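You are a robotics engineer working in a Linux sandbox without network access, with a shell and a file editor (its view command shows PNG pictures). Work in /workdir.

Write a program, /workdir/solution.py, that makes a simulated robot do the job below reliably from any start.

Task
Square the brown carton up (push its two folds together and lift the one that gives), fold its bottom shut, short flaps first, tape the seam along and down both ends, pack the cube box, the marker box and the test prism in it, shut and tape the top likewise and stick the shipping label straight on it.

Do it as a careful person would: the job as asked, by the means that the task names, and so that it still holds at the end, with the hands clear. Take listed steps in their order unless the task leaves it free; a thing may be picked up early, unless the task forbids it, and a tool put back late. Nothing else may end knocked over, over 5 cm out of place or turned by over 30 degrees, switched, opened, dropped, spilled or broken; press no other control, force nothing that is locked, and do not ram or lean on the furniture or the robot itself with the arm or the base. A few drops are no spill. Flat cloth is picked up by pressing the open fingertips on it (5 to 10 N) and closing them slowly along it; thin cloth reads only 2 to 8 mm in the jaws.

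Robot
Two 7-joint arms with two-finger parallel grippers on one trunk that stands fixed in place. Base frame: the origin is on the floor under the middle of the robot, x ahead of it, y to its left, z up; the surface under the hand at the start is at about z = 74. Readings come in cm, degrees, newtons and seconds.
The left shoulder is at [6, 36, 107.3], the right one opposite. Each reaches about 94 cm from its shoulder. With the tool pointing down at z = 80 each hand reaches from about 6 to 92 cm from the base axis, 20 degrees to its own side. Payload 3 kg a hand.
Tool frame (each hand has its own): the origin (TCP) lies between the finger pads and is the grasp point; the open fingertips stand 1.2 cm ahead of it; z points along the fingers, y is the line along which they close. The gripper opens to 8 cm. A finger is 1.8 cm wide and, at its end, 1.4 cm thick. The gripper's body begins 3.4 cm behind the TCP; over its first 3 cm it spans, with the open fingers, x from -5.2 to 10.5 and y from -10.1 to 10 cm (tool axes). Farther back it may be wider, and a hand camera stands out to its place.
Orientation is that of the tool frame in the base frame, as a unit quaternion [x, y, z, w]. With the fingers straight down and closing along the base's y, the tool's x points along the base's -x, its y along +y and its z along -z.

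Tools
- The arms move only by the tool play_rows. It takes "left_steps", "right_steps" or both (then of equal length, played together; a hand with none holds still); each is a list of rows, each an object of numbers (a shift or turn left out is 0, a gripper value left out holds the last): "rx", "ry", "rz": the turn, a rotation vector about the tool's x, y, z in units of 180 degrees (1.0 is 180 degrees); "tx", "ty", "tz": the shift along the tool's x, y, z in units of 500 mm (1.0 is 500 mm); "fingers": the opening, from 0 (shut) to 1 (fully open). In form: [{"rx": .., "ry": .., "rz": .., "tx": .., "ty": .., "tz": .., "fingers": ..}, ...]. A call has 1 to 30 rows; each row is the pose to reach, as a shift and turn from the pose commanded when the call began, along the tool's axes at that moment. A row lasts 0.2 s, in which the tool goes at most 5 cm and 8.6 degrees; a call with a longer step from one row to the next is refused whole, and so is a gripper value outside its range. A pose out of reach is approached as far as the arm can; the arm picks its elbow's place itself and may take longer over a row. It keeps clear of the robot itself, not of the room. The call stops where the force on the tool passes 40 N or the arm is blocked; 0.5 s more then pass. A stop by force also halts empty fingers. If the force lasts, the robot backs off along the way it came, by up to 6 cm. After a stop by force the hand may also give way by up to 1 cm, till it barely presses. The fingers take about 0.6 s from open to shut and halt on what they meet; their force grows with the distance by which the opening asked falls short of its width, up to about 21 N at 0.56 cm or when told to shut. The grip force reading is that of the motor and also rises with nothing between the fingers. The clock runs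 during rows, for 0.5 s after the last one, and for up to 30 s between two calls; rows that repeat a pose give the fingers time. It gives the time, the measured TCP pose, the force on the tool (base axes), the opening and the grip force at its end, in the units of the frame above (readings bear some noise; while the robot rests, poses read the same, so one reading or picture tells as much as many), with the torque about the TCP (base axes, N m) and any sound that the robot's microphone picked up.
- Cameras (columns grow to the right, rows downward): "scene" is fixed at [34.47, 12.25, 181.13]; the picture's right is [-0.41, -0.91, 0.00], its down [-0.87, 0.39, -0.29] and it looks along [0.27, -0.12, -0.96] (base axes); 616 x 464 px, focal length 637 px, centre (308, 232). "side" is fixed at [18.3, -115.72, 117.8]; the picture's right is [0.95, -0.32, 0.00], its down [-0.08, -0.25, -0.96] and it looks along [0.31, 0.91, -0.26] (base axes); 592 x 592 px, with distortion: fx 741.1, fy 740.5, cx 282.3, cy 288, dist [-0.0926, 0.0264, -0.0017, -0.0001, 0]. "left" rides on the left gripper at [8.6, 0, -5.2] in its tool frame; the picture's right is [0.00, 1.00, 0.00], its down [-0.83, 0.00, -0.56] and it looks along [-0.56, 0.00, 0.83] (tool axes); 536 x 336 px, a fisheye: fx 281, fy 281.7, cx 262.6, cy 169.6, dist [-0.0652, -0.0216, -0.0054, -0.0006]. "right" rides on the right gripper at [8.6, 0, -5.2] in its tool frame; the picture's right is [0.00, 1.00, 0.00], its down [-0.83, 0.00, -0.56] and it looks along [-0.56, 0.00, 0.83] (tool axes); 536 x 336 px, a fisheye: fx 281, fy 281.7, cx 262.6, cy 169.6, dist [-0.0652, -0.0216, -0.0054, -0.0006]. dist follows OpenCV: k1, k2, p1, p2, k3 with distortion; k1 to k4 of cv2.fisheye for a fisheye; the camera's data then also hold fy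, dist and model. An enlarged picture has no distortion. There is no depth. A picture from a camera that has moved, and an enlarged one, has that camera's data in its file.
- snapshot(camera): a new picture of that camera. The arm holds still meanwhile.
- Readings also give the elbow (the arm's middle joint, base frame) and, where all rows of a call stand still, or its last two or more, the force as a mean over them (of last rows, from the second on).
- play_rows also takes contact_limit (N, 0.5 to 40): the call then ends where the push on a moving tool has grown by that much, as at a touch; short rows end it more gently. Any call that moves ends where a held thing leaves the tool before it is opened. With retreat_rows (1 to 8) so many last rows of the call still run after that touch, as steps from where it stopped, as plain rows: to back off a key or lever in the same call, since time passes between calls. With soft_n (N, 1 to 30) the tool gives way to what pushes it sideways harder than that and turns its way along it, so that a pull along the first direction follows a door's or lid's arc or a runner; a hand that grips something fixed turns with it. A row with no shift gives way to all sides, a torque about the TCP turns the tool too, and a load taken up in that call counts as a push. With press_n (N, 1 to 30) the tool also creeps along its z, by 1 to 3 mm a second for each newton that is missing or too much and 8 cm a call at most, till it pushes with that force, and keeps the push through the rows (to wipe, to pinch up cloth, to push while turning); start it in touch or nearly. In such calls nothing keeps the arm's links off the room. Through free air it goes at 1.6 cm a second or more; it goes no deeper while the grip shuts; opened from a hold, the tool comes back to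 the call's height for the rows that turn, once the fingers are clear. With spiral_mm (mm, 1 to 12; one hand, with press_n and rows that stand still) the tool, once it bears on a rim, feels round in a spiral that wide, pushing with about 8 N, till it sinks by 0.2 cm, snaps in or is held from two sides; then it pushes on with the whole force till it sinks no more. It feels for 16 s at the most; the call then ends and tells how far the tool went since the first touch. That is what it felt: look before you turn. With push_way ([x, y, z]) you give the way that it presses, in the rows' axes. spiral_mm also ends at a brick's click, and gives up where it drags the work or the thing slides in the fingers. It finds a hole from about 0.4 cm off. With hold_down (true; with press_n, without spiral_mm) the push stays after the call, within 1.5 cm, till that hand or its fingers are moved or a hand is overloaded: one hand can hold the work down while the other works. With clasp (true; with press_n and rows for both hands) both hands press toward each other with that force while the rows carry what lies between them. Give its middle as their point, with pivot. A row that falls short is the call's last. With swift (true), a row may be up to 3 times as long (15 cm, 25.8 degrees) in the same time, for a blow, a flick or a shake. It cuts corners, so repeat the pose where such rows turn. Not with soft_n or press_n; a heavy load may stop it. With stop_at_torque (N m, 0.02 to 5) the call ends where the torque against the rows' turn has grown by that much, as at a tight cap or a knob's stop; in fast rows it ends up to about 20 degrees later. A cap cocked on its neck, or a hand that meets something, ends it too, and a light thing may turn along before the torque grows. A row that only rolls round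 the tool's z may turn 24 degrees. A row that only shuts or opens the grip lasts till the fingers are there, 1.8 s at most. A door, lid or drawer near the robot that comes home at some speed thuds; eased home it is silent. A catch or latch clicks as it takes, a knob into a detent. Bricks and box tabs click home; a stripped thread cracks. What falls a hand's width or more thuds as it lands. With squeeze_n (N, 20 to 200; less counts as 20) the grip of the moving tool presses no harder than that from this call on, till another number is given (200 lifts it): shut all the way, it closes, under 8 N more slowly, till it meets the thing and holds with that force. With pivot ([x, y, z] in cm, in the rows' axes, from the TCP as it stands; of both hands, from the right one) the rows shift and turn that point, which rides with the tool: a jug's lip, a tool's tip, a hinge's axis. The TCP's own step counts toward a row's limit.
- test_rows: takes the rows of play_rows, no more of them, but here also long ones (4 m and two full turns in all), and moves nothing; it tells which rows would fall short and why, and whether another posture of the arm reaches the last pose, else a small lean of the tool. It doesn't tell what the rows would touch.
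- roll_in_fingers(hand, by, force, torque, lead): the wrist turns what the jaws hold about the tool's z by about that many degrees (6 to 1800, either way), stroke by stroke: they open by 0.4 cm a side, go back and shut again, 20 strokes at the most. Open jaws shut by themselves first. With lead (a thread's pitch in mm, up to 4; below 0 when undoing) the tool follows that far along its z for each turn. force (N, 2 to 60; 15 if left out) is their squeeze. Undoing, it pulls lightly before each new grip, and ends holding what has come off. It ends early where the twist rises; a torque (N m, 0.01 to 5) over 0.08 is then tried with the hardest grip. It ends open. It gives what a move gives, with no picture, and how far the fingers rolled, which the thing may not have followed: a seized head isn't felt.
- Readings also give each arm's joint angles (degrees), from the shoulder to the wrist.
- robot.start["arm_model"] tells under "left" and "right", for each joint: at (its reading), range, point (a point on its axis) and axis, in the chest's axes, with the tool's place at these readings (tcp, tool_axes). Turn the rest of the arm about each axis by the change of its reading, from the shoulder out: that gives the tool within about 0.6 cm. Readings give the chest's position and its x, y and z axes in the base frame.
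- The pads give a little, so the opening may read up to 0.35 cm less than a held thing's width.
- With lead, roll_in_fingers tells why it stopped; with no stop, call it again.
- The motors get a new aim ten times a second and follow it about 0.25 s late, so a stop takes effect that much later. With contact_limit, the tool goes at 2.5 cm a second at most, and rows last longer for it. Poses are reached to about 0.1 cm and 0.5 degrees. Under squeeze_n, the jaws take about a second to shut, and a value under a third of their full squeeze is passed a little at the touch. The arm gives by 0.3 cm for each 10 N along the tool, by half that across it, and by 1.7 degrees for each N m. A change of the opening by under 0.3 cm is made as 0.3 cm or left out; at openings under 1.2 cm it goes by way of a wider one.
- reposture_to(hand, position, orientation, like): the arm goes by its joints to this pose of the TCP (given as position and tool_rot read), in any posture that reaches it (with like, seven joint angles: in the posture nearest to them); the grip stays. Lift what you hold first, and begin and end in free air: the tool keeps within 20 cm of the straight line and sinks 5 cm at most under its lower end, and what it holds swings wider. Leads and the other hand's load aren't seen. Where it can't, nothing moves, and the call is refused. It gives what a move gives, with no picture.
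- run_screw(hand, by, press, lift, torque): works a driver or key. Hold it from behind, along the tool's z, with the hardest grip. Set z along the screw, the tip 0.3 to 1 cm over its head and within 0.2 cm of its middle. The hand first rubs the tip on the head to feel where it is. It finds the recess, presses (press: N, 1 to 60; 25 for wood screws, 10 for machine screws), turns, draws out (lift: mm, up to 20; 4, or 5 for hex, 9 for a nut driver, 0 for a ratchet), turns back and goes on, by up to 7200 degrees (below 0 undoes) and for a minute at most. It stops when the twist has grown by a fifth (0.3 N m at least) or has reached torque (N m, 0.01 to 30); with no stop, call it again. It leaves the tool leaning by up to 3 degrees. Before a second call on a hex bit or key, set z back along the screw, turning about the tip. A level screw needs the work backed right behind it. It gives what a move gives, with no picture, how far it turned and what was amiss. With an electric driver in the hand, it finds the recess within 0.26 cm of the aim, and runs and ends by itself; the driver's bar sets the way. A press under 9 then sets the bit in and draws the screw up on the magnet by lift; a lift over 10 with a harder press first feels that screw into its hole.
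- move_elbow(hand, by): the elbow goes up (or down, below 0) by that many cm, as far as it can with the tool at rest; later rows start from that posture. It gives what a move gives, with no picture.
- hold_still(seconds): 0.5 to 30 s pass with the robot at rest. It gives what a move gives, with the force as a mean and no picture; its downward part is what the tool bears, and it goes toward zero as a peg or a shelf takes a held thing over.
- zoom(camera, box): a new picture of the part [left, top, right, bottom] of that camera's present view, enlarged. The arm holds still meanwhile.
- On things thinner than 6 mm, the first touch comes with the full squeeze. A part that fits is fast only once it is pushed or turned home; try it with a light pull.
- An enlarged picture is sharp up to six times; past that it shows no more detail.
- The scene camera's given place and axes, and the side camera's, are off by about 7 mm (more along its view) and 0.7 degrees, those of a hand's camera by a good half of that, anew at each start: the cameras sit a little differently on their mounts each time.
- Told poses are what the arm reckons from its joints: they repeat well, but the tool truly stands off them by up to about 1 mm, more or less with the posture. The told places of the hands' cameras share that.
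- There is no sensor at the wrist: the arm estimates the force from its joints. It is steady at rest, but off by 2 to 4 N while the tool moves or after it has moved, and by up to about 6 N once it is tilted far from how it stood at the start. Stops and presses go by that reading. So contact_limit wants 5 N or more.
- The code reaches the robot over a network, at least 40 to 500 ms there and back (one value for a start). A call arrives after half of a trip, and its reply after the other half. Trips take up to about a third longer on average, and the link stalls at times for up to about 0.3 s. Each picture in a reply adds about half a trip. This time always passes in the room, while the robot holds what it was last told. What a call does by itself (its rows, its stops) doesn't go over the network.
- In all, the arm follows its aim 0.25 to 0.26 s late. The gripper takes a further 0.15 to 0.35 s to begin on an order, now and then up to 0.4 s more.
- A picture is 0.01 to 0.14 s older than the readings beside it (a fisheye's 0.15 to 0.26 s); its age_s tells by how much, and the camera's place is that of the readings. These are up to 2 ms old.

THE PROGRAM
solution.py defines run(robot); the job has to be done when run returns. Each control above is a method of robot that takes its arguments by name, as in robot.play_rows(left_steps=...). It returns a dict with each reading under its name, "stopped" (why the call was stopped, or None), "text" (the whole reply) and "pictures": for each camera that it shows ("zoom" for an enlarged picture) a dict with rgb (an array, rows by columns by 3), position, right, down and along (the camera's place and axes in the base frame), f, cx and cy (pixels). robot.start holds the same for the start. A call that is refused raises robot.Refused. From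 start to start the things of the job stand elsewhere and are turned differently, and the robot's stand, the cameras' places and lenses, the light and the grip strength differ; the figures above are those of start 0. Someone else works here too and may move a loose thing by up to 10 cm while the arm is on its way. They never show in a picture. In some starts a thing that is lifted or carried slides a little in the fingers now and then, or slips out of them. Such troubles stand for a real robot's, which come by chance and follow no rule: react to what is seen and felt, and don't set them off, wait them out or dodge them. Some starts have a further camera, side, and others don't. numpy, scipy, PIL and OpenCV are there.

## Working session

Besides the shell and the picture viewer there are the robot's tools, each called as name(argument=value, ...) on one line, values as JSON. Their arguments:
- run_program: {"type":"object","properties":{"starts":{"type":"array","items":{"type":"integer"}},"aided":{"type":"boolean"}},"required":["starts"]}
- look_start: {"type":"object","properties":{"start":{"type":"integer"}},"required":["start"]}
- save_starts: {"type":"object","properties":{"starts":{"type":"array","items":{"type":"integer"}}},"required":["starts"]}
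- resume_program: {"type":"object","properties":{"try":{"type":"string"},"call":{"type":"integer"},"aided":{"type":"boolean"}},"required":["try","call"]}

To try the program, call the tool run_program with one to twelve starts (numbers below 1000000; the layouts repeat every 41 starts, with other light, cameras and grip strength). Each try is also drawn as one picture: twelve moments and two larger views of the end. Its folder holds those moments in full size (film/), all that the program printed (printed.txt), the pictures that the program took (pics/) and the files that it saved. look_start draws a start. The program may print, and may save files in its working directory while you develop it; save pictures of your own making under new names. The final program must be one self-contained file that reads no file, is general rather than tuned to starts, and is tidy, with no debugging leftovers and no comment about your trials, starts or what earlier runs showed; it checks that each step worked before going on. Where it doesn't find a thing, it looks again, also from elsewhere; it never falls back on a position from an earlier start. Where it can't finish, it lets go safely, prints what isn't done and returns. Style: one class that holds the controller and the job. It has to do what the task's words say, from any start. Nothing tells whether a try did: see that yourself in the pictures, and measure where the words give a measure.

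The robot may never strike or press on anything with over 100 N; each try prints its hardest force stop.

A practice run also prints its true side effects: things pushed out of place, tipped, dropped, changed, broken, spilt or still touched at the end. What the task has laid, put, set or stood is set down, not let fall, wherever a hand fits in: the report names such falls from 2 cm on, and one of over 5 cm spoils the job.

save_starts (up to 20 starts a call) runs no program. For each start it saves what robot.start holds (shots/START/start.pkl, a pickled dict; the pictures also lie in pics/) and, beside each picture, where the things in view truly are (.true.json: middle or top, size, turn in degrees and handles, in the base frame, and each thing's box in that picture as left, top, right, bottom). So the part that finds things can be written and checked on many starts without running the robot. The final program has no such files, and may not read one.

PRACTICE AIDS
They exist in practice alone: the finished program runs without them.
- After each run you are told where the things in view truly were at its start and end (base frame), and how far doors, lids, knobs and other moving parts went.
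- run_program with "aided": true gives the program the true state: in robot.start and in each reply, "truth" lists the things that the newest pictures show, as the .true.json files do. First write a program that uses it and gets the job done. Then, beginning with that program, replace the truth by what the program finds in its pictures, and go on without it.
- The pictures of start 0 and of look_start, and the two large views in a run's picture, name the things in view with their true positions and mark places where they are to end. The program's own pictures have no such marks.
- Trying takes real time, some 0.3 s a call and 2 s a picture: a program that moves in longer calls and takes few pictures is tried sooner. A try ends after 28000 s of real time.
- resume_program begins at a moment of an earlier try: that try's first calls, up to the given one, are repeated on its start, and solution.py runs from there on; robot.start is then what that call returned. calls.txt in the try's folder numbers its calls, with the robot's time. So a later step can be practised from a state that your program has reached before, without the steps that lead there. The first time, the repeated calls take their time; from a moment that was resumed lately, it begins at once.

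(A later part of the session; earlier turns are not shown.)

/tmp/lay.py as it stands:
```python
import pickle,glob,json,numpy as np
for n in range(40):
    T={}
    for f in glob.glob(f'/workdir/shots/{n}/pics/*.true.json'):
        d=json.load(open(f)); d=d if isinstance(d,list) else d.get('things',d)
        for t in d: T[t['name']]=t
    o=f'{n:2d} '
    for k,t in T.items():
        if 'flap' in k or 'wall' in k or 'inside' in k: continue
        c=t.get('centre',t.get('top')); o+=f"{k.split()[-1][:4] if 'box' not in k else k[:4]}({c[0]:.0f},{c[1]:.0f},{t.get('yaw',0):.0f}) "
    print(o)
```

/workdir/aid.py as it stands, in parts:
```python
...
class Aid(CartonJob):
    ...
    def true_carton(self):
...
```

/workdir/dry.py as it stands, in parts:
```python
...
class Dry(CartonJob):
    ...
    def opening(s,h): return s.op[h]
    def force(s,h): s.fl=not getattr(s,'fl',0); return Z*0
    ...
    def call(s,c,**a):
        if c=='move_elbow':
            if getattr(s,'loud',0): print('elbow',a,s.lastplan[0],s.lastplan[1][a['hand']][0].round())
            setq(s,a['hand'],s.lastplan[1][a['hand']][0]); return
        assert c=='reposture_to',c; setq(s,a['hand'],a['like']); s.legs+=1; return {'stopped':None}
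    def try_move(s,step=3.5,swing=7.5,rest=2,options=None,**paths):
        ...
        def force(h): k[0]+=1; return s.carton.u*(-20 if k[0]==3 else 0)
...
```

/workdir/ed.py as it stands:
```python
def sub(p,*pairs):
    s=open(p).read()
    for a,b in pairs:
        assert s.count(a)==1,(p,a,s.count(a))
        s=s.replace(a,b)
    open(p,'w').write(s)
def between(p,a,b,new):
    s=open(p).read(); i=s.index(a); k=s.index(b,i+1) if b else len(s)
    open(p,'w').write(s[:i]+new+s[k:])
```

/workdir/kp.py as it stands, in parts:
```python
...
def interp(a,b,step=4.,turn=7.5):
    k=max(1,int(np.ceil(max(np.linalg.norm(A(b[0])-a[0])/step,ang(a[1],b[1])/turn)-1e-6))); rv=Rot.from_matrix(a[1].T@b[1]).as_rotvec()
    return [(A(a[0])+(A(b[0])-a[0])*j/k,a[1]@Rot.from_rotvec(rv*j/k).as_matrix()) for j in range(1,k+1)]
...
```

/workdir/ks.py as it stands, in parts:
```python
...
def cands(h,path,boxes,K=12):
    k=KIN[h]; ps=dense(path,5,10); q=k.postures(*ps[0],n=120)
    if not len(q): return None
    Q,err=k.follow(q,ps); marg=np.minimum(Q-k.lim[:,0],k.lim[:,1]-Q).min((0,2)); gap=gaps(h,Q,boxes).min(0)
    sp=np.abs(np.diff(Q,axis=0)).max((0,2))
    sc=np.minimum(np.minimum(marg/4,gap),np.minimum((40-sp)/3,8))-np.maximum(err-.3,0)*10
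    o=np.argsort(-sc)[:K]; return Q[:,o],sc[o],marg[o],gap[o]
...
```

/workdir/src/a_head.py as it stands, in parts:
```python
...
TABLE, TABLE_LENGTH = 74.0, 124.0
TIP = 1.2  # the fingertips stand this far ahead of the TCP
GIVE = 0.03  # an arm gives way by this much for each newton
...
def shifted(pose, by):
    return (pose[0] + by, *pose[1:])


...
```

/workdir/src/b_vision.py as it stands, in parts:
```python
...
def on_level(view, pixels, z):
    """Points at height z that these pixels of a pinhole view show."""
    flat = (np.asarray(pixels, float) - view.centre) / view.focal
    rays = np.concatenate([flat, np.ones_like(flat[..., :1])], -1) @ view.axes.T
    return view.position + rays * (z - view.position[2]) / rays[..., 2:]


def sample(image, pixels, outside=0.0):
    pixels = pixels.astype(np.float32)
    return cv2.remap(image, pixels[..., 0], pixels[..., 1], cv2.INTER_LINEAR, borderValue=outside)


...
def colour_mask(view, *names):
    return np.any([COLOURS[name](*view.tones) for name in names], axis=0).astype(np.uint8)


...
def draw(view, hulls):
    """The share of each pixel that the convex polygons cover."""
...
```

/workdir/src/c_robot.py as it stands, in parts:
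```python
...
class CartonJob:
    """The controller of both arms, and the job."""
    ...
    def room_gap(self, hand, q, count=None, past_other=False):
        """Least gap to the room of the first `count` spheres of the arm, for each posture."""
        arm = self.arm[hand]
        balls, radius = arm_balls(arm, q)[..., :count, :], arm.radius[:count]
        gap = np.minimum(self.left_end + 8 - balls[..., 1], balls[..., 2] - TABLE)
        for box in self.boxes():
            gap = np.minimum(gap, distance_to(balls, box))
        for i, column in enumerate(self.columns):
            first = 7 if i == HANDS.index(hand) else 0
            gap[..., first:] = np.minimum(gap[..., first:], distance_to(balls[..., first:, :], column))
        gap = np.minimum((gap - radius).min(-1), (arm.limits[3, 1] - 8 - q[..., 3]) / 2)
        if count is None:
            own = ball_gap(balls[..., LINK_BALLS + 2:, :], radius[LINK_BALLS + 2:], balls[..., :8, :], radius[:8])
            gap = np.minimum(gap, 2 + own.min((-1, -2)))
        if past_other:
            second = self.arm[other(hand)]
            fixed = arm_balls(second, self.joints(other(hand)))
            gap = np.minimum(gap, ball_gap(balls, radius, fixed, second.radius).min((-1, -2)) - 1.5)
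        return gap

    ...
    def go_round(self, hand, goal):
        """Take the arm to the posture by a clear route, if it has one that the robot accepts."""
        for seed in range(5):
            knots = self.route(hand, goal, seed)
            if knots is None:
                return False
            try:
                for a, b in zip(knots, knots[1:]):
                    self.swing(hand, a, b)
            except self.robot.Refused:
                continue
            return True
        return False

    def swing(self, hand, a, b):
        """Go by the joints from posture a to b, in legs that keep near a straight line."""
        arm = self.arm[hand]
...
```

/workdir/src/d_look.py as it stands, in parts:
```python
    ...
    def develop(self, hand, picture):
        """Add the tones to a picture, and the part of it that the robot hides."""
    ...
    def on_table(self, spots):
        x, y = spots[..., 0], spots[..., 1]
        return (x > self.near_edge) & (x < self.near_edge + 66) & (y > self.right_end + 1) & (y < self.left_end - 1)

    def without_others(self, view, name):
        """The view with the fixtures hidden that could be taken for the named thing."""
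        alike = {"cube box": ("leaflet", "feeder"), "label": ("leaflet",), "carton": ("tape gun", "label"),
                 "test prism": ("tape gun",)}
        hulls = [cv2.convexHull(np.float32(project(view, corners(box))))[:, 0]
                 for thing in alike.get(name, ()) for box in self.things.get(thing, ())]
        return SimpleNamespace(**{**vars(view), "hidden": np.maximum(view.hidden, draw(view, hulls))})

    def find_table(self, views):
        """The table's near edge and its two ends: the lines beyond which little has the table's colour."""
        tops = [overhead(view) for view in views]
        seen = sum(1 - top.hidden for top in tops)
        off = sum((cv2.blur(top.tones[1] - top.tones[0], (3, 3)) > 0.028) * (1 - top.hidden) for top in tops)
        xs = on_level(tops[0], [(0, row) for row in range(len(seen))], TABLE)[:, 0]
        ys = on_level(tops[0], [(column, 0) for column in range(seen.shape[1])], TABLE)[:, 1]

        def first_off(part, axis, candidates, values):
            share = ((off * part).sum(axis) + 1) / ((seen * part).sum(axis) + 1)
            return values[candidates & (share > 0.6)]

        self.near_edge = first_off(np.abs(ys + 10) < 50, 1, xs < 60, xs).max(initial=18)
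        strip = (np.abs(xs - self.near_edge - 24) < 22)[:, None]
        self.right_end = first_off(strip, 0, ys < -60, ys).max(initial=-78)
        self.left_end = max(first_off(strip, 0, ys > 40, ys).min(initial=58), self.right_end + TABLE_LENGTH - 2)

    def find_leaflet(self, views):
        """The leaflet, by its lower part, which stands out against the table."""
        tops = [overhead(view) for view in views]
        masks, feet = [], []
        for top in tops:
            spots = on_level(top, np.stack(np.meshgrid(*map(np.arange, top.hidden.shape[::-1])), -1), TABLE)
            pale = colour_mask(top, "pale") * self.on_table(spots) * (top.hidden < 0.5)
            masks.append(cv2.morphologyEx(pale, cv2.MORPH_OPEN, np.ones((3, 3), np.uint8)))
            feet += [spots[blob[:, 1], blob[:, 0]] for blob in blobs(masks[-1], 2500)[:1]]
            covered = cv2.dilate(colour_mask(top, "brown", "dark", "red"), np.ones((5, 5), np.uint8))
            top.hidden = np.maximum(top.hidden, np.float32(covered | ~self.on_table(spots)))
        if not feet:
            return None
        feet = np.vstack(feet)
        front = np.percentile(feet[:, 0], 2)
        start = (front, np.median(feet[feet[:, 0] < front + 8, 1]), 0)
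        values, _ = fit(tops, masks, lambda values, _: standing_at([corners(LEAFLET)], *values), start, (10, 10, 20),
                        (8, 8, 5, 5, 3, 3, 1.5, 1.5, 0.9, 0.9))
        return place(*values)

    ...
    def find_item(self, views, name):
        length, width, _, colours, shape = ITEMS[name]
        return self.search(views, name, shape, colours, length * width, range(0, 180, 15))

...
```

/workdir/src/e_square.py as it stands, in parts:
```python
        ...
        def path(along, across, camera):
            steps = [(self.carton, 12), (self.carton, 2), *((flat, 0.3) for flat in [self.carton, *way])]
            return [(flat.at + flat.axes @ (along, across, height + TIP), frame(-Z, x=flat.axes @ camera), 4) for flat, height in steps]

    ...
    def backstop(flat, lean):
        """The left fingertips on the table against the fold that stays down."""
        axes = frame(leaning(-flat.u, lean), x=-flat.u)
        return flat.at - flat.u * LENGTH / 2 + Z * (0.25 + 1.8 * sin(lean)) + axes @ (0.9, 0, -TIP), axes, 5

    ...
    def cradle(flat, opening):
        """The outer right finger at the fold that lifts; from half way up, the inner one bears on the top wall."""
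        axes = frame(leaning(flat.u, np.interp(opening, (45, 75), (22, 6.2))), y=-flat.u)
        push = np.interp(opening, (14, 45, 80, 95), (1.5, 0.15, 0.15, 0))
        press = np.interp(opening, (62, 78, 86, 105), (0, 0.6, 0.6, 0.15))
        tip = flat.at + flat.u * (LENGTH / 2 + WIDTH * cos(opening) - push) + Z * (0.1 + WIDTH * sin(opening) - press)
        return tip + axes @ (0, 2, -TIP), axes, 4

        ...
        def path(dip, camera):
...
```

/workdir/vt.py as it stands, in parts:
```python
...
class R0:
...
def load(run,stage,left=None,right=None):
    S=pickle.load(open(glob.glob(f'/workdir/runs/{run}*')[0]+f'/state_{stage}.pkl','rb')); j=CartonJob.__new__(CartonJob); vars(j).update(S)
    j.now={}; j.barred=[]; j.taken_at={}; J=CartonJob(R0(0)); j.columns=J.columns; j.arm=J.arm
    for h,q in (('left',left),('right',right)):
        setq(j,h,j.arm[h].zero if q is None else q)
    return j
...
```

```bash
cd /workdir; python - <<'E'
from ed import *
sub('src/d_look.py',
("self.right_end + TABLE_LENGTH - 2)","self.right_end + TABLE_LENGTH - 5)"),
('pale = colour_mask(top, "pale") * self.on_table(spots) * (top.hidden < 0.5)','pale = colour_mask(top, "pale") * self.on_table(spots) * (spots[..., 1] < self.left_end - 8) * (top.hidden < 0.5)'),
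('''            spots = on_level(top, np.stack(np.meshgrid(*map(np.arange, top.hidden.shape[::-1])), -1), TABLE)
''','''            spots = table_spots(top)
'''),
('''        """The view with the fixtures hidden that could be taken for the named thing."""''','''        """The view with the fixtures, and the floor, hidden where they could be taken for the named thing."""'''),
('''        return SimpleNamespace(**{**vars(view), "hidden": np.maximum(view.hidden, draw(view, hulls))})
''','''        hidden = np.maximum(view.hidden, draw(view, hulls))
        if name == "cube box":
            hidden[~self.on_table(table_spots(view) - X + Y)] = 1
        return SimpleNamespace(**{**vars(view), "hidden": hidden})
'''))
sub('src/b_vision.py',('''def sample(image''','''def table_spots(view):
    """The point at the table's height that each pixel of a pinhole view shows."""
    return on_level(view, np.stack(np.meshgrid(*map(np.arange, view.hidden.shape[::-1])), -1), TABLE)


def sample(image'''))
sub('src/c_robot.py',("self.left_end + 8 - balls","self.left_end + WALL_GAP - balls"),
('''            except self.robot.Refused:
                continue
            return True
''','''            except self.robot.Refused:
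                continue
            except Stopped:
                self.barred.append((hand, goal))
                raise
            return True
'''))
sub('src/a_head.py',("TIP = 1.2 ","WALL_GAP = 6.5  # from the table's left end to the board on the wall\nTIP = 1.2 "))
E
cat > /tmp/a.py <<'E'
import sys; sys.path.insert(0,'/workdir')
from vt import *
j=load('077_start5','turn')
V=[v for v in pickle.load(open('runs/077_start5/views.pkl','rb')) if v[1]=='pack' and v[2]=='left' and v[0]>276]
for v in V:
    j.now=v[4]; f=j.find_item([j.develop('left',v[3])],'cube box'); print(v[0],f and (f.at[:2],round(f.yaw),round(f.score,2)),v[5].get('cube box',{}).get('centre'))
for r in sorted(glob.glob('runs/077_start[13]*')):
    V=[v for v in pickle.load(open(r+'/views.pkl','rb')) if v[1]=='survey'][:4]
    n=int(r.split('start')[1]); j=CartonJob(R0(n)); W=[]
    for v in V: j.now=v[4]; W.append(j.develop(v[2],v[3]))
    j.find_table(W); l=j.find_leaflet(W); print(n,j.left_end,l and (l.at[:2],round(l.yaw)))
E
python /tmp/a.py; for r in 5 39; do sed -n '/== room/,/== square/p' runs/077_start$r/log.txt | grep "play\|saw" | sed 's/ q\[[^]]*\]//g' | cut -c1-130 | sed -n '3,4p;7p;10,11p'; grep saw runs/077_start$r/log.txt | sed -n 2p | cut -c1-100; done
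```

```text
279 (array([51.52,  9.07]), 46, np.float64(0.96)) [51.6, 9.0, 75.5]
289 (array([44.63, 13.13]), 46, np.float64(0.95)) [44.9, 13.2, 75.5]
292 (array([44.67, 13.11]), 45, np.float64(0.94)) [44.9, 13.2, 75.5]
295 (array([44.75, 13.13]), 46, np.float64(0.77)) [44.9, 13.2, 75.5]
298 (array([44.65, 13.1 ]), 45, np.float64(0.95)) [44.9, 13.2, 75.5]
301 (array([44.71, 13.11]), 46, np.float64(0.98)) [44.9, 13.2, 75.5]
304 (array([44.65, 13.1 ]), 46, np.float64(0.95)) [44.9, 13.2, 75.5]
307 (array([44.74, 13.14]), 46, np.float64(0.77)) [44.9, 13.2, 75.5]
310 (array([44.48, 12.61]), 46, np.float64(0.58)) [44.9, 13.2, 75.5]
313 None [44.9, 13.2, 75.5]
316 (array([44.35, 13.42]), 44, np.float64(0.72)) [44.9, 13.2, 75.5]
1 47.0 (array([91.16, -8.14]), -2)
11 47.66666666666665 (array([ 77.75, -10.21]), -8)
13 46.33333333333333 (array([84.2 , -6.62]), 2)
32 46.666666666666664 (array([ 97.36, -17.19]), 0)
39 46.66666666666667 (array([ 78.54, -22.52]), -11)
49 play t90 l[56.2 -6.6 75.5] F[ 2.1 12.   1.5] g5.02 r[ 49.5 -43.3  76.5] F[ -2.4 -14.3  -0.9] g4.28
50 play t95 l[56.5 -5.6 75.5] F[-0.1 -0.4  1.2] g4.98 r[ 50.4 -39.9  88.7] F[ 0.8 -0.3 -0.3] g4.58 !stopped in row 18 (right hand)
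## saw [ 54.3 -17.8] y-99.4 o5.6 f[] s0.98 | C[54.2, -17.9, 74.2] y-99 t0 I[49.8, -17.2, 82.3] w[5.8] b-,-0,0,- t-,-0,-0,- 
62 play t122 l[56.5 -5.4 75.5] F[ 0.2 13.9  0.6] g5.00 r[ 50.3 -42.1  77.6] F[ -1.2 -16.6   1.3] g4.28
63 play t129 l[56.7 -4.6 75.7] F[ 1.1 11.4 -4.6] g5.00 r[ 52.9 -27.5  91.8] F[-2.4 -9.4 17.5] g4.08
## saw [ 53.9 -19. ] y-100.4 o2.2 f[] s1.00 | C[53.8, -19.1, 74.2] y-100 t0 I[49.5, -18.3, 82.3] w[2
50 play t106 l[43.  -2.1 75.5] F[-8.8 11.5  3.2] g5.00 r[ 61.4 -34.5  76.8] F[  7.7 -14.7   0.3] g4.16
51 play t110 l[42.6 -1.2 75.5] F[-0.1  1.5 -1.2] g5.00 r[ 60.  -31.8  88.8] F[0.1 1.1 1.5] g5.36 !stopped in row 17 (right hand): 
## saw [ 49.3 -12.7] y-60.9 o5.7 f[] s0.95 | C[49.1, -12.8, 74.2] y-61 t0 I[45.2, -15.0, 82.3] w[] b0,-0,-0,- t-,-,-,- 
65 play t144 l[43.4 -1.8 75.5] F[-6.6 12.4  2.3] g5.00 r[ 61.3 -34.4  77.9] F[  7.2 -14.9   0.5] g4.12
66 play t151 l[43.  -1.1 75.6] F[-4.   9.2 -3. ] g5.00 r[ 54.2 -21.3  91.8] F[ 1.8 -7.3 16.2] g3.98
## saw [ 49.1 -12.9] y-60.3 o2.0 f[] s0.97 | C[49.0, -13.0, 74.2] y-60 t0 I[45.1, -15.2, 82.3] w[] b
```

```bash
cd /workdir; export OMP_NUM_THREADS=1; python - <<'E'
import json
T=json.load(open('tab.json')); print([round(v[1]) for v in T.values()])
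for k,v in T.items():
    if 46<v[1]<51: v[1]=46.7
json.dump(T,open('tab.json','w'))
E
(nohup python dry.py $(seq 0 19) > /tmp/d1.txt 2>&1 &) ; (nohup python dry.py $(seq 20 39) > /tmp/d2.txt 2>&1 &)
cat > x1.py <<'E'

def _run(self):
    flat=self.carton; first=np.linspace(2,88,28); ims=[]
    right=[self.cradle(flat,a) for a in first]
    stop=[shifted(self.backstop(flat, np.interp(a, (14, 50), (3, 25))), -flat.u * np.interp(a, (78, 88), (0, 0.5))) for a in first]
    for a,b in ((0,5),(5,9),(9,12),(12,14),(14,16),(16,18),(18,20)):
        t=self.try_move(step=1,rest=0,left=stop[a:b],right=right[a:b])
        r=self.call("snapshot",camera="left"); r2=self.call("snapshot",camera="right")
        print(round(first[b-1]),self.force("left")@flat.axes,self.force("right")@flat.axes,self.opening("right"),self.true_carton(),t and t[:60])
        ims.append(np.vstack([r["pictures"]["left"]["rgb"],r2["pictures"]["right"]["rgb"]]))
        if t: break
    cv2.imwrite("seq.png",np.hstack(ims[-4:])[:,:,::-1])
Aid.run=_run
E
./mk from=077_start39:room x1.py
```

```text
[52, 47, 47, 52, 47, 46, 46, 47, 47, 52, 47, 47, 56, 47, 52, 47, 52, 57, 48, 57, 51, 57, 46, 46, 47, 51, 52, 47, 47, 47, 47, 57, 47, 47, 47, 57, 57, 52, 52, 47]
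resume 077_start39 call 43
```

resume_program(try="077_start39", call=50, aided=true)

```text
start 39: the program ran to its end; ended at 109 s after 3 calls; force stops 1, the hardest at 56 N; side effects: parcel is still touched; parcel right is still touched; picture: runs/078_start39/film.png
truly, at the start (base frame, cm): brown carton middle [50.7, -6.7, 74.2], turned -37.0 degrees; cube box middle [59.2, 30.7, 75.5], turned -15.0 degrees; brown carton inside top [48.0, -10.3, 82.3], turned -37.0 degrees; marker box middle [41.6, 15.1, 75.7], turned 25.0 degrees; test prism middle [42.1, 33.9, 75.8], turned -173.0 degrees; shipping label middle [62.5, 14.2, 81.5], turned -65.0 degrees; brown carton back bottom flap middle [57.9, -23.6, 75.1], turned to 0.0 degrees (shut 90.0, open 0.0); brown carton right bottom flap middle [60.5, -25.1, 74.5], turned to -0.0 degrees (shut 90.0, open 0.0); brown carton back wall middle [63.4, -16.3, 75.1], turned to 178.0 degrees (shut 90.0, open 0.0); brown carton back top flap middle [68.9, -9.1, 75.1], turned to 0.0 degrees (shut 90.0, open 0.0); red tape gun middle [55.2, -46.8, 76.9], turned 9.0 degrees; leaflet middle [88.3, -24.6, 87.3], turned -102.0 degrees; label feeder middle [64.8, 15.3, 77.7], turned -65.0 degrees; brown carton front bottom flap middle [45.1, -14.0, 74.2], turned to 0.0 degrees (shut 90.0, open 0.0); brown carton left bottom flap middle [43.0, -11.9, 74.8], turned to 0.0 degrees (shut 90.0, open 0.0); brown carton left wall middle [48.2, -4.9, 74.8], turned to 2.0 degrees (shut 90.0, open 0.0)
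truly, at the end (base frame, cm): brown carton middle [48.9, -12.5, 74.2], turned -60.0 degrees; cube box middle [59.2, 30.7, 75.5], turned -15.0 degrees; brown carton inside top [45.1, -14.7, 82.4], turned -60.0 degrees; marker box middle [41.6, 15.1, 75.7], turned 25.0 degrees; test prism middle [42.1, 33.9, 75.8], turned -173.0 degrees; shipping label middle [62.5, 14.2, 81.5], turned -65.0 degrees; brown carton left wall middle [47.4, -9.9, 74.9], turned to 2.0 degrees (shut 90.0, open 0.0); brown carton back wall middle [56.9, -26.4, 75.1], turned to 178.0 degrees (shut 90.0, open 0.0); brown carton right bottom flap middle [50.8, -33.3, 74.4], turned to -0.0 degrees (shut 90.0, open 0.0); brown carton left top flap middle [55.0, -5.6, 74.9], turned to 0.0 degrees (shut 90.0, open 0.0); brown carton left bottom flap middle [39.8, -14.2, 74.9], turned to 0.0 degrees (shut 90.0, open 0.0); brown carton back top flap middle [64.8, -21.9, 75.1], turned to 0.0 degrees (shut 90.0, open 0.0); brown carton back bottom flap middle [48.9, -30.9, 75.1], turned to 0.0 degrees (shut 90.0, open 0.0); brown carton front top flap middle [56.9, -8.0, 74.2], turned to 0.1 degrees (shut 90.0, open 0.0); brown carton front bottom flap middle [41.0, -17.0, 74.2], turned to 0.2 degrees (shut 90.0, open 0.0); leaflet middle [88.3, -24.6, 87.3], turned -102.0 degrees
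truly, parts that move: brown carton back bottom flap turns from 90 (shut) to 0 (open) degrees: 0 at the start, 0 to 0 on the way, 0 at the end; brown carton right bottom flap turns from 90 (shut) to 0 (open) degrees: -0 at the start, -0 to -0 on the way, -0 at the end; brown carton back wall turns from 90 (shut) to 0 (open) degrees: 178 at the start, 178 to 178 on the way, 178 at the end; brown carton back top flap turns from 90 (shut) to 0 (open) degrees: 0 at the start, 0 to 0 on the way, 0 at the end; brown carton front bottom flap turns from 90 (shut) to 0 (open) degrees: 0 at the start, 0 to 0.2 on the way, 0.2 at the end; brown carton left bottom flap turns from 90 (shut) to 0 (open) degrees: 0 at the start, 0 to 0 on the way, 0 at the end; brown carton left wall turns from 90 (shut) to 0 (open) degrees: 2 at the start, 2 to 2 on the way, 2 at the end; brown carton left top flap turns from 90 (shut) to 0 (open) degrees: 0 at the start, 0 to 0 on the way, 0 at the end
! 44 stopped in row 3 (left hand): the force on the tool passed its limit at 56 N (the readings 
15 [-2.5 -0.7 -1. ] [ 1.5 -1.2  2.1] 4.0 C[48.9, -12.5, 74.2] y-60 t0 I[45.1, -14.7, 82.4] w[2.0] b0,-0,0,0 t0,-,0,0  stopped in row 3 (left hand): the force on the tool passed i
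```

```bash
cd /workdir; sed -i 's/    for a,b in ((0,5)/    self.aim={"left":stop[0][:2],"right":right[0][:2]}\n    for a,b in ((0,5)/' x1.py; ./mk from=077_start39:room x1.py
```

```text
resume 077_start39 call 43
```

resume_program(try="077_start39", call=50, aided=true)

```text
start 39: the program ran to its end; ended at 125 s after 21 calls; force stops 0; side effects: parcel right is still touched; parcel back is still touched; parcel left is still touched; picture: runs/079_start39/film.png
truly, at the start (base frame, cm): brown carton middle [50.7, -6.7, 74.2], turned -37.0 degrees; cube box middle [59.2, 30.7, 75.5], turned -15.0 degrees; brown carton inside top [48.0, -10.3, 82.3], turned -37.0 degrees; marker box middle [41.6, 15.1, 75.7], turned 25.0 degrees; test prism middle [42.1, 33.9, 75.8], turned -173.0 degrees; shipping label middle [62.5, 14.2, 81.5], turned -65.0 degrees; brown carton back bottom flap middle [57.9, -23.6, 75.1], turned to 0.0 degrees (shut 90.0, open 0.0); brown carton right bottom flap middle [60.5, -25.1, 74.5], turned to -0.0 degrees (shut 90.0, open 0.0); brown carton back wall middle [63.4, -16.3, 75.1], turned to 178.0 degrees (shut 90.0, open 0.0); brown carton back top flap middle [68.9, -9.1, 75.1], turned to 0.0 degrees (shut 90.0, open 0.0); red tape gun middle [55.2, -46.8, 76.9], turned 9.0 degrees; leaflet middle [88.3, -24.6, 87.3], turned -102.0 degrees; label feeder middle [64.8, 15.3, 77.7], turned -65.0 degrees; brown carton front bottom flap middle [45.1, -14.0, 74.2], turned to 0.0 degrees (shut 90.0, open 0.0); brown carton left bottom flap middle [43.0, -11.9, 74.8], turned to 0.0 degrees (shut 90.0, open 0.0); brown carton left wall middle [48.2, -4.9, 74.8], turned to 2.0 degrees (shut 90.0, open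 0.0)
truly, at the end (base frame, cm): brown carton middle [49.0, -12.9, 74.5], turned -60.0 degrees; cube box middle [59.2, 30.7, 75.5], turned -15.0 degrees; brown carton inside top [45.2, -15.3, 82.6], turned -60.0 degrees; marker box middle [41.6, 15.1, 75.7], turned 25.0 degrees; test prism middle [42.1, 33.9, 75.8], turned -173.0 degrees; shipping label middle [62.5, 14.2, 81.5], turned -65.0 degrees; brown carton left wall middle [45.3, -6.4, 82.1], turned to 63.5 degrees (shut 90.0, open 0.0); brown carton right wall middle [56.4, -25.8, 81.3], turned to 63.5 degrees (shut 90.0, open 0.0); brown carton back wall middle [52.7, -19.4, 89.0], turned to 116.5 degrees (shut 90.0, open 0.0); brown carton left top flap middle [52.9, -2.1, 82.1], turned to 0.0 degrees (shut 90.0, open 0.0); brown carton left bottom flap middle [37.7, -10.8, 82.1], turned to 0.0 degrees (shut 90.0, open 0.0); brown carton right top flap middle [64.0, -21.5, 81.3], turned to -0.0 degrees (shut 90.0, open 0.0); brown carton right bottom flap middle [48.8, -30.1, 81.3], turned to -0.0 degrees (shut 90.0, open 0.0); brown carton back top flap middle [60.7, -14.8, 89.0], turned to 0.0 degrees (shut 90.0, open 0.0); brown carton back bottom flap middle [44.8, -23.9, 89.0], turned to 0.0 degrees (shut 90.0, open 0.0); brown carton front top flap middle [56.9, -8.3, 74.5], turned to 0.1 degrees (shut 90.0, open 0.0)
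truly, parts that move: brown carton back bottom flap turns from 90 (shut) to 0 (open) degrees: 0 at the start, 0 to 0 on the way, 0 at the end; brown carton right bottom flap turns from 90 (shut) to 0 (open) degrees: -0 at the start, -0 to -0 on the way, -0 at the end; brown carton back wall turns from 90 (shut) to 0 (open) degrees: 178 at the start, 116.5 to 178 on the way, 116.5 at the end; brown carton back top flap turns from 90 (shut) to 0 (open) degrees: 0 at the start, 0 to 0 on the way, 0 at the end; brown carton front bottom flap turns from 90 (shut) to 0 (open) degrees: 0 at the start, 0 to 0 on the way, 0 at the end; brown carton left bottom flap turns from 90 (shut) to 0 (open) degrees: 0 at the start, 0 to 0 on the way, 0 at the end; brown carton left wall turns from 90 (shut) to 0 (open) degrees: 2 at the start, 2 to 63.5 on the way, 63.5 at the end; brown carton right wall turns from 90 (shut) to 0 (open) degrees: 2 at the start, 2 to 63.5 on the way, 63.5 at the end
15 [-16.   -0.5   2.2] [19.5 -1.3  1.7] 4.18 C[48.7, -12.3, 75.3] y-60 t6 I[44.4, -13.8, 83.4] w[2.0] b-,-0,0,0 t0,-0,0,0  None
27 [-20.8  -1.8  -1.5] [20.8 -0.3  3.8] 4.18 C[48.6, -12.1, 76.3] y-60 t11 I[44.0, -13.0, 84.3] w[2.0] b-,-0,0,0 t0,-0,0,0  None
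37 [-23.8  -1.7  -4.8] [25.   0.2  4.7] 4.22 C[48.5, -11.8, 77.1] y-60 t15 I[43.6, -12.3, 85.0] w[2.1] b-,-0,0,0 t0,-0,0,0  None
43 [-26.   -1.2  -5.7] [30.5 -1.1  9.5] 4.28 C[48.4, -11.6, 77.6] y-60 t17 I[43.3, -11.8, 85.4] w[2.1] b-,-0,0,0 t0,-0,0,0  None
50 [-5.6 -0.1 -2.5] [ 3.2 -0.3  2.8] 3.98 C[49.0, -12.8, 74.5] y-60 t2 I[45.2, -15.3, 82.6] w[50.7] b-,-0,0,0 t0,-0,0,0  None
56 [-5.   0.1 -2.8] [ 4.  -0.4  2.3] 3.98 C[49.0, -12.8, 74.5] y-60 t2 I[45.2, -15.2, 82.6] w[57.0] b-,-0,0,0 t0,-0,0,0  None
63 [-5.6 -0.1 -2.8] [ 5.7 -1.2  5.1] 3.98 C[49.0, -12.9, 74.5] y-60 t2 I[45.2, -15.3, 82.6] w[63.5] b-,-0,0,0 t0,-0,0,0  None
```

```bash
cd /workdir; awk 'length>120' src/*.py | wc -l; awk 'length>130' src/*.py | wc -l; sleep 420; cat /tmp/d1.txt /tmp/d2.txt | sed 's/xe.*cpu [0-9]*//; s/pack:DRAG [a-z]* \[[^]]*\] -\?[0-9]*//g; s/ | *$//' | grep "[a-z]" | cut -c1-200; wc -l /tmp/d?.txt
```

```text
63
18
1  tape:grasp_gun cost 23 | 
2  turn:clasp cost 35
5  square:open_walls left ball24 feeder -1 | tape:grasp_gun cost 22 |  | tape2:play left ball20 feeder -0
11  tape:grasp_gun cost 22 | pack:drag_item left ball27 feeder -1 | pack:drag_item left ball27 feeder -0
13   | pack:withdraw left ball31 feeder -1
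17  tape:grasp_gun cost 22
22  tape:grasp_gun cost 24
23  tape:grasp_gun cost 22
24  square:open_walls left ball28 marker box -0 | tape:grasp_gun cost 22
31  tape:play right short 1
32  pack:drag_item left ball28 feeder -1 | pack:drag_item left ball22 feeder -1
34  tape:play right short 2 | tape:play right short 6 | turn:clasp cost 29
35  pack:drag_item cost 47
38  tape:grasp_gun cost 23
39  tape:grasp_gun cost 22 | tape2:play left ball20 feeder -1
  20 /tmp/d1.txt
  20 /tmp/d2.txt
  40 total
```

```bash
cd /workdir; python -c "import black" 2>&1 | tail -1; python -c "import pyflakes" 2>&1 | tail -1; cat > /tmp/wrap.py <<'E'
"""list long lines with numbers"""
import glob
for f in sorted(glob.glob('src/*.py')):
    for i,l in enumerate(open(f),1):
        if len(l)>121: print(f[4],i,l.rstrip())
E
python /tmp/wrap.py
```

```text
ModuleNotFoundError: No module named 'black'
ModuleNotFoundError: No module named 'pyflakes'
b 146     return resampled(view, np.column_stack([-Y, -X, -Z]), 3 * (view.position[2] - TABLE), (480, 330) - centre, (480, 330))
b 230     parts = (((0, 0, 2.3), 0, (13, 2.4, 4.6)), ((12.6, 2.7, 2.9), 0, (10, 10, 5.8)), ((12.6, 2.7, 2.9), 45, (10, 10, 5.8)),
b 237     parts = ((-5, 0, 1.9), (-1, 0, 1.9), (10.2, 2.7, 3.3), (12.6, 5.1, 3.3), (15, 2.7, 3.3), (12.6, 0.3, 3.3), (19, -1.5, 3.1), (22.5, -2.7, 3.2))
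b 243 LABEL_SHAPE = [cuboid((-LABEL_LENGTH / 2, -LABEL_WIDTH / 2, FEEDER_HEIGHT), (LABEL_LENGTH / 2, LABEL_WIDTH / 2, FEEDER_HEIGHT))]
c 151         return trace, (strain.sum(0) + 0.06 / (agility(arm, trace).min(0) ** 2 + 0.002) + 100 * np.maximum(short - 0.3, 0)
c 152                        + np.abs(q - self.joints(hand)) @ (1, 1, 1, 0.5, 0.6, 0.5, 0.3) / 150 + 25 * self.is_barred(hand, q))
c 159         """The best joint traces along the poses, and their costs; from any posture, or within `scatter` degrees of the present."""
c 231         axes, shift = chain(arm, np.array([self.joints(hand), self.plan({hand: 15, other(hand): 0}, **paths)[1][hand][0]]))
c 246                                          + random.normal(size=(len(knots) - 1, 1, 7)) * 0.8) * vec(1, 0.7, 1, 0.7, 1, 1, 1)
d 22         return SimpleNamespace(**{**vars(view), "position": view.position + view.tool @ error[:3], "axes": twist @ view.axes})
d 52             for low, high in (((-1.2, inner, -1.5), (1.2, inner + 2.2, 1.5)), ((-1.6, inner + 0.6, -3.6), (1.6, inner + 3.6, -0.5)),
d 96                 if len(blob) < 9 * area * 5 and self.on_table(spot) and (near is None or np.linalg.norm((spot - near)[:2]) < 20):
d 113                 values, agree = fit(parts, masks, model, start, (10, 10, 40), np.minimum(radius / 3, (6, 6, 3, 3, 2, 1.2, 0.7, 0.7)))
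d 156             pale = colour_mask(top, "pale") * self.on_table(spots) * (spots[..., 1] < self.left_end - 8) * (top.hidden < 0.5)
d 187             red = cv2.morphologyEx(colour_mask(top, "red") * (top.hidden < 0.5), cv2.MORPH_CLOSE, np.ones((3, 3), np.uint8))
d 191                 handle, hub = on_level(top, handle.mean(0), TABLE + GUN_LEVEL), on_level(top, hub.mean(0), TABLE + 2 * GUN_LEVEL)
d 195                                     (*handle[:2], heading(hub - handle) - 12), (5, 5, 20), (2, 2, 1.2, 1.2, 0.7, 0.7, 0.5))
d 245         self.things["leaflet"] = [block(leaflet.at + leaflet.axes @ (LEAFLET[0] + 3 * LEAFLET[1][:, 0]), leaflet.axes @ LEAFLET[1],
d 251                                  block(label.at + FEEDER_HEIGHT * Z, label.axes, (LABEL_LENGTH + 1, LABEL_WIDTH + 1, 0.6))]
d 302         """Fit a shape with further values, from each of these first guesses at them; near its last place, or anywhere."""
d 309                 seeds += [(*(spot - turn(Z, guess.yaw + by) @ middle)[:2], guess.yaw + by) for by in (-40, -20, 0, 20, 40)]
d 319             start = max((fitted([*seed, *extra], 150) for seed in seeds for extra in extras), key=lambda found: found[1])[0]
e 18             return (max(crowd, 0) ** 2 + max(home, 0) ** 2 + max(behind, 0) ** 2 / 4 + max(self.near_edge + 14 - x, 0) ** 2 / 4
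e 47         goals = [place(x, y, yaw) for x in self.near_edge + np.arange(12, 32, 3) for y in range(-22, 1, 3) for yaw in range(-100, -55, 10)]
e 74             return [(flat.at + flat.axes @ (along, across, height + TIP), frame(-Z, x=flat.axes @ camera), 4) for flat, height in steps]
e 77                    for along, across in ((-5, 0), (-5, -9), (-5, 9)) for left, right in ((-Y, -Y), (-X, -Y), (-Y, X), (-X, X))]
e 119         beside = shifted(self.cradle(flat, start), flat.u * np.interp(start, (14, 45), (2.7, 1.4)) + Z * 0.6 * (start > 62))
e 120         right = [shifted(beside, 12 * Z), shifted(beside, 2 * Z), beside] + [self.cradle(flat, a) for a in (start, *first)]
e 122         stop = [shifted(self.backstop(flat, np.interp(a, (14, 50), (3, 25))), -flat.u * np.interp(a, (78, 88), (0, 0.5)))
e 136         self.move(step=1, right=[shifted(self.cradle(flat, a), Z * np.interp(a, (92, 110), (0.55, 0))) for a in np.linspace(133, 88, 14)])
e 224         return next((spot for spot in spots if min(self.plan(**paths)[0] for paths in self.standing_paths(spot, far)) < 6.5),
f 51         """Take the flap at that end (1 or -1) down by its edge; then pinch it toward its wall, so that it stays level."""
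f 58             return hinge + way * reach + face * CARD + inward * (offset - opening / 2) + Z * (TIP - press), axes, opening
f 99                 axes = frame(leaning(side, np.interp(angle, (-45, -10, 0, 20, 45), (leans[0], 0, 0, 0.65 * leans[1], leans[1]))), x=side)
f 142             return [shifted(pose(carton.yaw, 4), 9 * Z), pose(carton.yaw, 1.5), *(pose(a, -0.15) for a in np.linspace(carton.yaw, yaw, 9)),
g 23         """Take the lying gun by its handle; of the lists of moves that then(gun) offers, gives the one that suits best."""
g 52             ways = [[place(*(pivot - turn(Z, yaw) @ GUN_BALANCE)[:2], yaw) for yaw in gun.yaw + np.linspace(0, by, 13)] + [goal]
g 76         """Take the gun, which hangs by its butt, to free table and lay it down with the tool's `left` (1 or -1) y to its left.
g 84             axes, nose = frame(leaning(-way, 0 if on_edge else 25), y=left * side), middle + 14 * way + 6 * on_edge * side
g 86             clear = next((h for h in (3, 10, 23) if min(distance_to(line + Z * (h + 6), box).min() for box in self.boxes()) > 6), 31)
g 88             arc = [(nose - way * length * cos(a) + Z * (end + (length - end) * sin(a)), axes) for a in range(90, -1, -6)]
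g 91             return [start, (start[0] * (1, 1, 0) + top, start[1]), (nose * (1, 1, 0) + top, axes), (nose + 32 * Z, axes), *arc]
g 97                   + self.plan(right=[self.at_gun(lying(yaw))])[0] + min(hand_gap(path(yaw), self.boxes()) - 2, 0) ** 2 * 10)
g 144         """The tool's poses that stand the lying gun on its nose, which bears it and slides on the table toward the carton."""
g 146         start, spot, poses = gun.at + gun.axes @ (*nose[:2], 0), self.carton.at + 22 * self.carton.u + GUN_LEVEL * self.carton.v, []
g 218             "change": {"left": [self.straddle(10.5, 3, 5), shifted(self.straddle(15, 5, 0), 10 * self.carton.v), aside(4, 4), aside(1, 0)]},
g 221             "round": gun((11, r - 0.3, 3), *((edge + (r - 0.5) * sin(a), (r - 0.5) * cos(a), a * 76 / 90) for a in (30, 60, 90))),
g 236             self.move(step=1, swing=4, right=[self.roller_at(along, height - sink, tilt) for along, height, tilt in back])
g 293             pixels = project(view, np.array([[spot + carton.v * v for v in (-0.8, 0, 0.8, -6, -5, 5, 6)] for spot in spots]))
h 10         """The left hand's ways down to the item that are in reach, and leave that much room for the hand and the lifted item."""
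h 12         rim = [(x, y * side, z) for x, y in ((-length / 2, width / 2), (length / 2, width / 2), (-1, width / 2 + 2.5), (1, width / 2 + 2.5))
h 42             steps = [(way[0], -4, 8), (way[0], 0, 1), *((spot, 0, -0.35) for spot in way), (way[-1], 0, 1), (way[-1], -4, 8)]
h 43             return [(spot.at + (back, 0, height + TIP + up), frame(-Z, x=turn(Z, yaw) @ spot.u), opening) for spot, back, up in steps]
h 112         """Set the held item down in the carton; one that goes to the end is then pushed on, to make room for the fingers."""
h 117         push = [self.in_carton(0, 6.5), self.in_carton(1.7, 6, -13), self.in_carton(1.7, 3.5, -13), self.in_carton(0.4, 3.4)]
h 118         self.things["carton"] = [slab(solid) for solid in standing_at(carton.shape[::3] + carton.shape[2::3], *carton.at[:2], carton.yaw)]
h 139         return sample(colour_mask(view, *ITEMS[name][3]), project(view, carton.at + floor @ carton.axes.T)).sum() / 4 > 8
i 8         Each point gives how far in from that end and how high the lower pad's edge is, the fingers' dip and their opening.
i 22         """The way to pinch the label and peel it back; for a label at the end of the arm's reach, more upward than back."""
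i 23         off = ((4.5, 5.6, 45, 0), (5, 8.5, 42, 0), (1, 17, 45, 0)) if far else ((5, 5.6, 55, 0), (7, 9, 60, 0), (7, 20, 60, 0))
i 31             (4.9, 13, 45, 0), (4.9, 8.2, 45, 0), (4.9, 7.4, 45, 0), (3.7, 5.6, 45, 0), (2.9, 4, 47, 0), (2.1, 1.5, 50, 0),
i 37         self.prepare(self.first_in_reach([{"left": [(label.at + off * label.u + 26 * Z, frame(leaning(label.u, lean), x=label.u))]}
i 49                                    self.plan(left=self.peeling(*style))[0] + self.plan(left=self.laying(style[0]))[0] + 10 * style[1])
```

```bash
cd /workdir; cat > wrap.py <<'E'
"""break code lines over 120 columns inside brackets; the AST stays the same"""
import glob,io,tokenize,ast
files=sorted(glob.glob('src/*.py')); text=lambda:''.join(open(f).read() for f in files)
before=ast.dump(ast.parse(text())); left=set()
while True:
    src=text(); lines=src.split('\n'); stack=[]; cands={}; prev=None
    for t in tokenize.generate_tokens(io.StringIO(src).readline):
        r,c=t.start
        if stack and prev and prev.end[0]==r and len(lines[r-1])>120 and lines[r-1] not in left:
            kind={'for':0,'if':1,'else':1,'and':1.2,'or':1.1,'+':2.5,'*':3.5}.get(t.string) if lines[r-1][c-1]==' ' and prev.string!=',' else None
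            if prev.string==',': kind=1.5
            ind=stack[-1]+1
            if kind is not None and c-1<=120 and ind+len(lines[r-1])-c<=120 and c-ind>8:
                cands.setdefault(r,[]).append((len(stack)*3+kind+abs(c-105)/60,c,ind))
        if t.string in '([{' and t.type==tokenize.OP: stack.append(c)
        if t.string in ')]}' and t.type==tokenize.OP: stack.pop()
        prev=t
    if not cands: break
    r=min(cands); _,c,ind=min(cands[r]); old=lines[r-1]
    # only lines that end their statement or whose brackets opened after the break close on the line
    rest=old[c:]
    if sum(rest.count(x) for x in '([{')>sum(rest.count(x) for x in ')]}'): left.add(old); continue
    for f in files:
        s=open(f).read()
        if old+'\n' in s: open(f,'w').write(s.replace(old+'\n',old[:c].rstrip()+'\n'+' '*ind+rest+'\n',1)); break
assert ast.dump(ast.parse(text()))==before
for f in files:
    for i,l in enumerate(open(f),1):
        if len(l)>121: print(f[4],i,l.rstrip())
E
cp -r src /tmp/src_pre; python wrap.py; diff -r /tmp/src_pre src | grep "^>" | cut -c3- | head -100
```

```text
c 161         """The best joint traces along the poses, and their costs; from any posture, or within `scatter` degrees of the present."""
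d 160             pale = colour_mask(top, "pale") * self.on_table(spots) * (spots[..., 1] < self.left_end - 8) * (top.hidden < 0.5)
d 311         """Fit a shape with further values, from each of these first guesses at them; near its last place, or anywhere."""
f 51         """Take the flap at that end (1 or -1) down by its edge; then pinch it toward its wall, so that it stays level."""
f 58             return hinge + way * reach + face * CARD + inward * (offset - opening / 2) + Z * (TIP - press), axes, opening
g 23         """Take the lying gun by its handle; of the lists of moves that then(gun) offers, gives the one that suits best."""
g 77         """Take the gun, which hangs by its butt, to free table and lay it down with the tool's `left` (1 or -1) y to its left.
g 150         """The tool's poses that stand the lying gun on its nose, which bears it and slides on the table toward the carton."""
g 152         start, spot, poses = gun.at + gun.axes @ (*nose[:2], 0), self.carton.at + 22 * self.carton.u + GUN_LEVEL * self.carton.v, []
h 10         """The left hand's ways down to the item that are in reach, and leave that much room for the hand and the lifted item."""
h 115         """Set the held item down in the carton; one that goes to the end is then pushed on, to make room for the fingers."""
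i 8         Each point gives how far in from that end and how high the lower pad's edge is, the fingers' dip and their opening.
i 22         """The way to pinch the label and peel it back; for a label at the end of the arm's reach, more upward than back."""
    return resampled(view, np.column_stack([-Y, -X, -Z]), 3 * (view.position[2] - TABLE), (480, 330) - centre,
                     (480, 330))
    parts = (((0, 0, 2.3), 0, (13, 2.4, 4.6)), ((12.6, 2.7, 2.9), 0, (10, 10, 5.8)),
             ((12.6, 2.7, 2.9), 45, (10, 10, 5.8)),
    parts = ((-5, 0, 1.9), (-1, 0, 1.9), (10.2, 2.7, 3.3), (12.6, 5.1, 3.3), (15, 2.7, 3.3), (12.6, 0.3, 3.3),
             (19, -1.5, 3.1), (22.5, -2.7, 3.2))
LABEL_SHAPE = [cuboid((-LABEL_LENGTH / 2, -LABEL_WIDTH / 2, FEEDER_HEIGHT),
                      (LABEL_LENGTH / 2, LABEL_WIDTH / 2, FEEDER_HEIGHT))]
        return trace, (strain.sum(0) + 0.06 / (agility(arm, trace).min(0) ** 2 + 0.002)
                       + 100 * np.maximum(short - 0.3, 0)
                       + np.abs(q - self.joints(hand)) @ (1, 1, 1, 0.5, 0.6, 0.5, 0.3) / 150
                       + 25 * self.is_barred(hand, q))
        axes, shift = chain(arm, np.array([self.joints(hand),
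                                           self.plan({hand: 15, other(hand): 0}, **paths)[1][hand][0]]))
                                         + random.normal(size=(len(knots) - 1, 1, 7)) * 0.8) * vec(1, 0.7, 1,
                                                                                                   0.7, 1, 1, 1)
        return SimpleNamespace(**{**vars(view), "position": view.position + view.tool @ error[:3],
                                  "axes": twist @ view.axes})
            for low, high in (((-1.2, inner, -1.5), (1.2, inner + 2.2, 1.5)),
                              ((-1.6, inner + 0.6, -3.6), (1.6, inner + 3.6, -0.5)),
                if len(blob) < 9 * area * 5 and self.on_table(spot) and (near is None
                                                                         or np.linalg.norm((spot - near)[:2]) < 20):
                values, agree = fit(parts, masks, model, start, (10, 10, 40),
                                    np.minimum(radius / 3, (6, 6, 3, 3, 2, 1.2, 0.7, 0.7)))
            red = cv2.morphologyEx(colour_mask(top, "red") * (top.hidden < 0.5), cv2.MORPH_CLOSE,
                                   np.ones((3, 3), np.uint8))
                handle, hub = on_level(top, handle.mean(0), TABLE + GUN_LEVEL), on_level(top, hub.mean(0),
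                                                                                         TABLE + 2 * GUN_LEVEL)
                                    (*handle[:2], heading(hub - handle) - 12), (5, 5, 20),
                                    (2, 2, 1.2, 1.2, 0.7, 0.7, 0.5))
        self.things["leaflet"] = [block(leaflet.at + leaflet.axes @ (LEAFLET[0] + 3 * LEAFLET[1][:, 0]),
                                        leaflet.axes @ LEAFLET[1],
                                 block(label.at + FEEDER_HEIGHT * Z, label.axes,
                                       (LABEL_LENGTH + 1, LABEL_WIDTH + 1, 0.6))]
                seeds += [(*(spot - turn(Z, guess.yaw + by) @ middle)[:2], guess.yaw + by)
                          for by in (-40, -20, 0, 20, 40)]
            start = max((fitted([*seed, *extra], 150) for seed in seeds for extra in extras),
                        key=lambda found: found[1])[0]
            return (max(crowd, 0) ** 2 + max(home, 0) ** 2 + max(behind, 0) ** 2 / 4
                    + max(self.near_edge + 14 - x, 0) ** 2 / 4
        goals = [place(x, y, yaw) for x in self.near_edge + np.arange(12, 32, 3) for y in range(-22, 1, 3)
                 for yaw in range(-100, -55, 10)]
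            return [(flat.at + flat.axes @ (along, across, height + TIP), frame(-Z, x=flat.axes @ camera), 4)
                    for flat, height in steps]
                   for along, across in ((-5, 0), (-5, -9), (-5, 9))
                   for left, right in ((-Y, -Y), (-X, -Y), (-Y, X), (-X, X))]
        beside = shifted(self.cradle(flat, start),
                         flat.u * np.interp(start, (14, 45), (2.7, 1.4)) + Z * 0.6 * (start > 62))
        right = [shifted(beside, 12 * Z), shifted(beside, 2 * Z), beside] + [self.cradle(flat, a)
                                                                             for a in (start, *first)]
        stop = [shifted(self.backstop(flat, np.interp(a, (14, 50), (3, 25))),
                        -flat.u * np.interp(a, (78, 88), (0, 0.5)))
        self.move(step=1, right=[shifted(self.cradle(flat, a), Z * np.interp(a, (92, 110), (0.55, 0)))
                                 for a in np.linspace(133, 88, 14)])
        return next((spot for spot in spots
                     if min(self.plan(**paths)[0] for paths in self.standing_paths(spot, far)) < 6.5),
                axes = frame(leaning(side, np.interp(angle, (-45, -10, 0, 20, 45),
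                                                     (leans[0], 0, 0, 0.65 * leans[1], leans[1]))), x=side)
            return [shifted(pose(carton.yaw, 4), 9 * Z), pose(carton.yaw, 1.5),
                    *(pose(a, -0.15) for a in np.linspace(carton.yaw, yaw, 9)),
            ways = [[place(*(pivot - turn(Z, yaw) @ GUN_BALANCE)[:2], yaw) for yaw in gun.yaw + np.linspace(0, by, 13)]
                    + [goal]
            axes, nose = frame(leaning(-way, 0 if on_edge else 25),
                               y=left * side), middle + 14 * way + 6 * on_edge * side
            clear = next((h for h in (3, 10, 23)
                          if min(distance_to(line + Z * (h + 6), box).min() for box in self.boxes()) > 6), 31)
            arc = [(nose - way * length * cos(a) + Z * (end + (length - end) * sin(a)), axes)
                   for a in range(90, -1, -6)]
            return [start, (start[0] * (1, 1, 0) + top, start[1]), (nose * (1, 1, 0) + top, axes),
                    (nose + 32 * Z, axes), *arc]
                  + self.plan(right=[self.at_gun(lying(yaw))])[0]
                  + min(hand_gap(path(yaw), self.boxes()) - 2, 0) ** 2 * 10)
            "change": {"left": [self.straddle(10.5, 3, 5), shifted(self.straddle(15, 5, 0), 10 * self.carton.v),
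                                aside(4, 4), aside(1, 0)]},
            "round": gun((11, r - 0.3, 3),
                         *((edge + (r - 0.5) * sin(a), (r - 0.5) * cos(a), a * 76 / 90) for a in (30, 60, 90))),
            self.move(step=1, swing=4,
                      right=[self.roller_at(along, height - sink, tilt) for along, height, tilt in back])
            pixels = project(view, np.array([[spot + carton.v * v for v in (-0.8, 0, 0.8, -6, -5, 5, 6)]
                                             for spot in spots]))
        rim = [(x, y * side, z) for x,
               y in ((-length / 2, width / 2), (length / 2, width / 2), (-1, width / 2 + 2.5), (1, width / 2 + 2.5))
            steps = [(way[0], -4, 8), (way[0], 0, 1), *((spot, 0, -0.35) for spot in way), (way[-1], 0, 1),
                     (way[-1], -4, 8)]
            return [(spot.at + (back, 0, height + TIP + up), frame(-Z, x=turn(Z, yaw) @ spot.u), opening)
                    for spot, back, up in steps]
        push = [self.in_carton(0, 6.5), self.in_carton(1.7, 6, -13), self.in_carton(1.7, 3.5, -13),
                self.in_carton(0.4, 3.4)]
        self.things["carton"] = [slab(solid) for solid in standing_at(carton.shape[::3] + carton.shape[2::3],
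                                                                      *carton.at[:2], carton.yaw)]
        return sample(colour_mask(view, *ITEMS[name][3]),
                      project(view, carton.at + floor @ carton.axes.T)).sum() / 4 > 8
        off = ((4.5, 5.6, 45, 0), (5, 8.5, 42, 0), (1, 17, 45, 0)) if far else ((5, 5.6, 55, 0), (7, 9, 60, 0),
                                                                                (7, 20, 60, 0))
            (4.9, 13, 45, 0), (4.9, 8.2, 45, 0), (4.9, 7.4, 45, 0), (3.7, 5.6, 45, 0), (2.9, 4, 47, 0),
                                                                  (2.1, 1.5, 50, 0),
        self.prepare(self.first_in_reach([{"left": [(label.at + off * label.u + 26 * Z,
                                                     frame(leaning(label.u, lean), x=label.u))]}
                                   self.plan(left=self.peeling(*style))[0] + self.plan(left=self.laying(style[0]))[0]
                                   + 10 * style[1])
```

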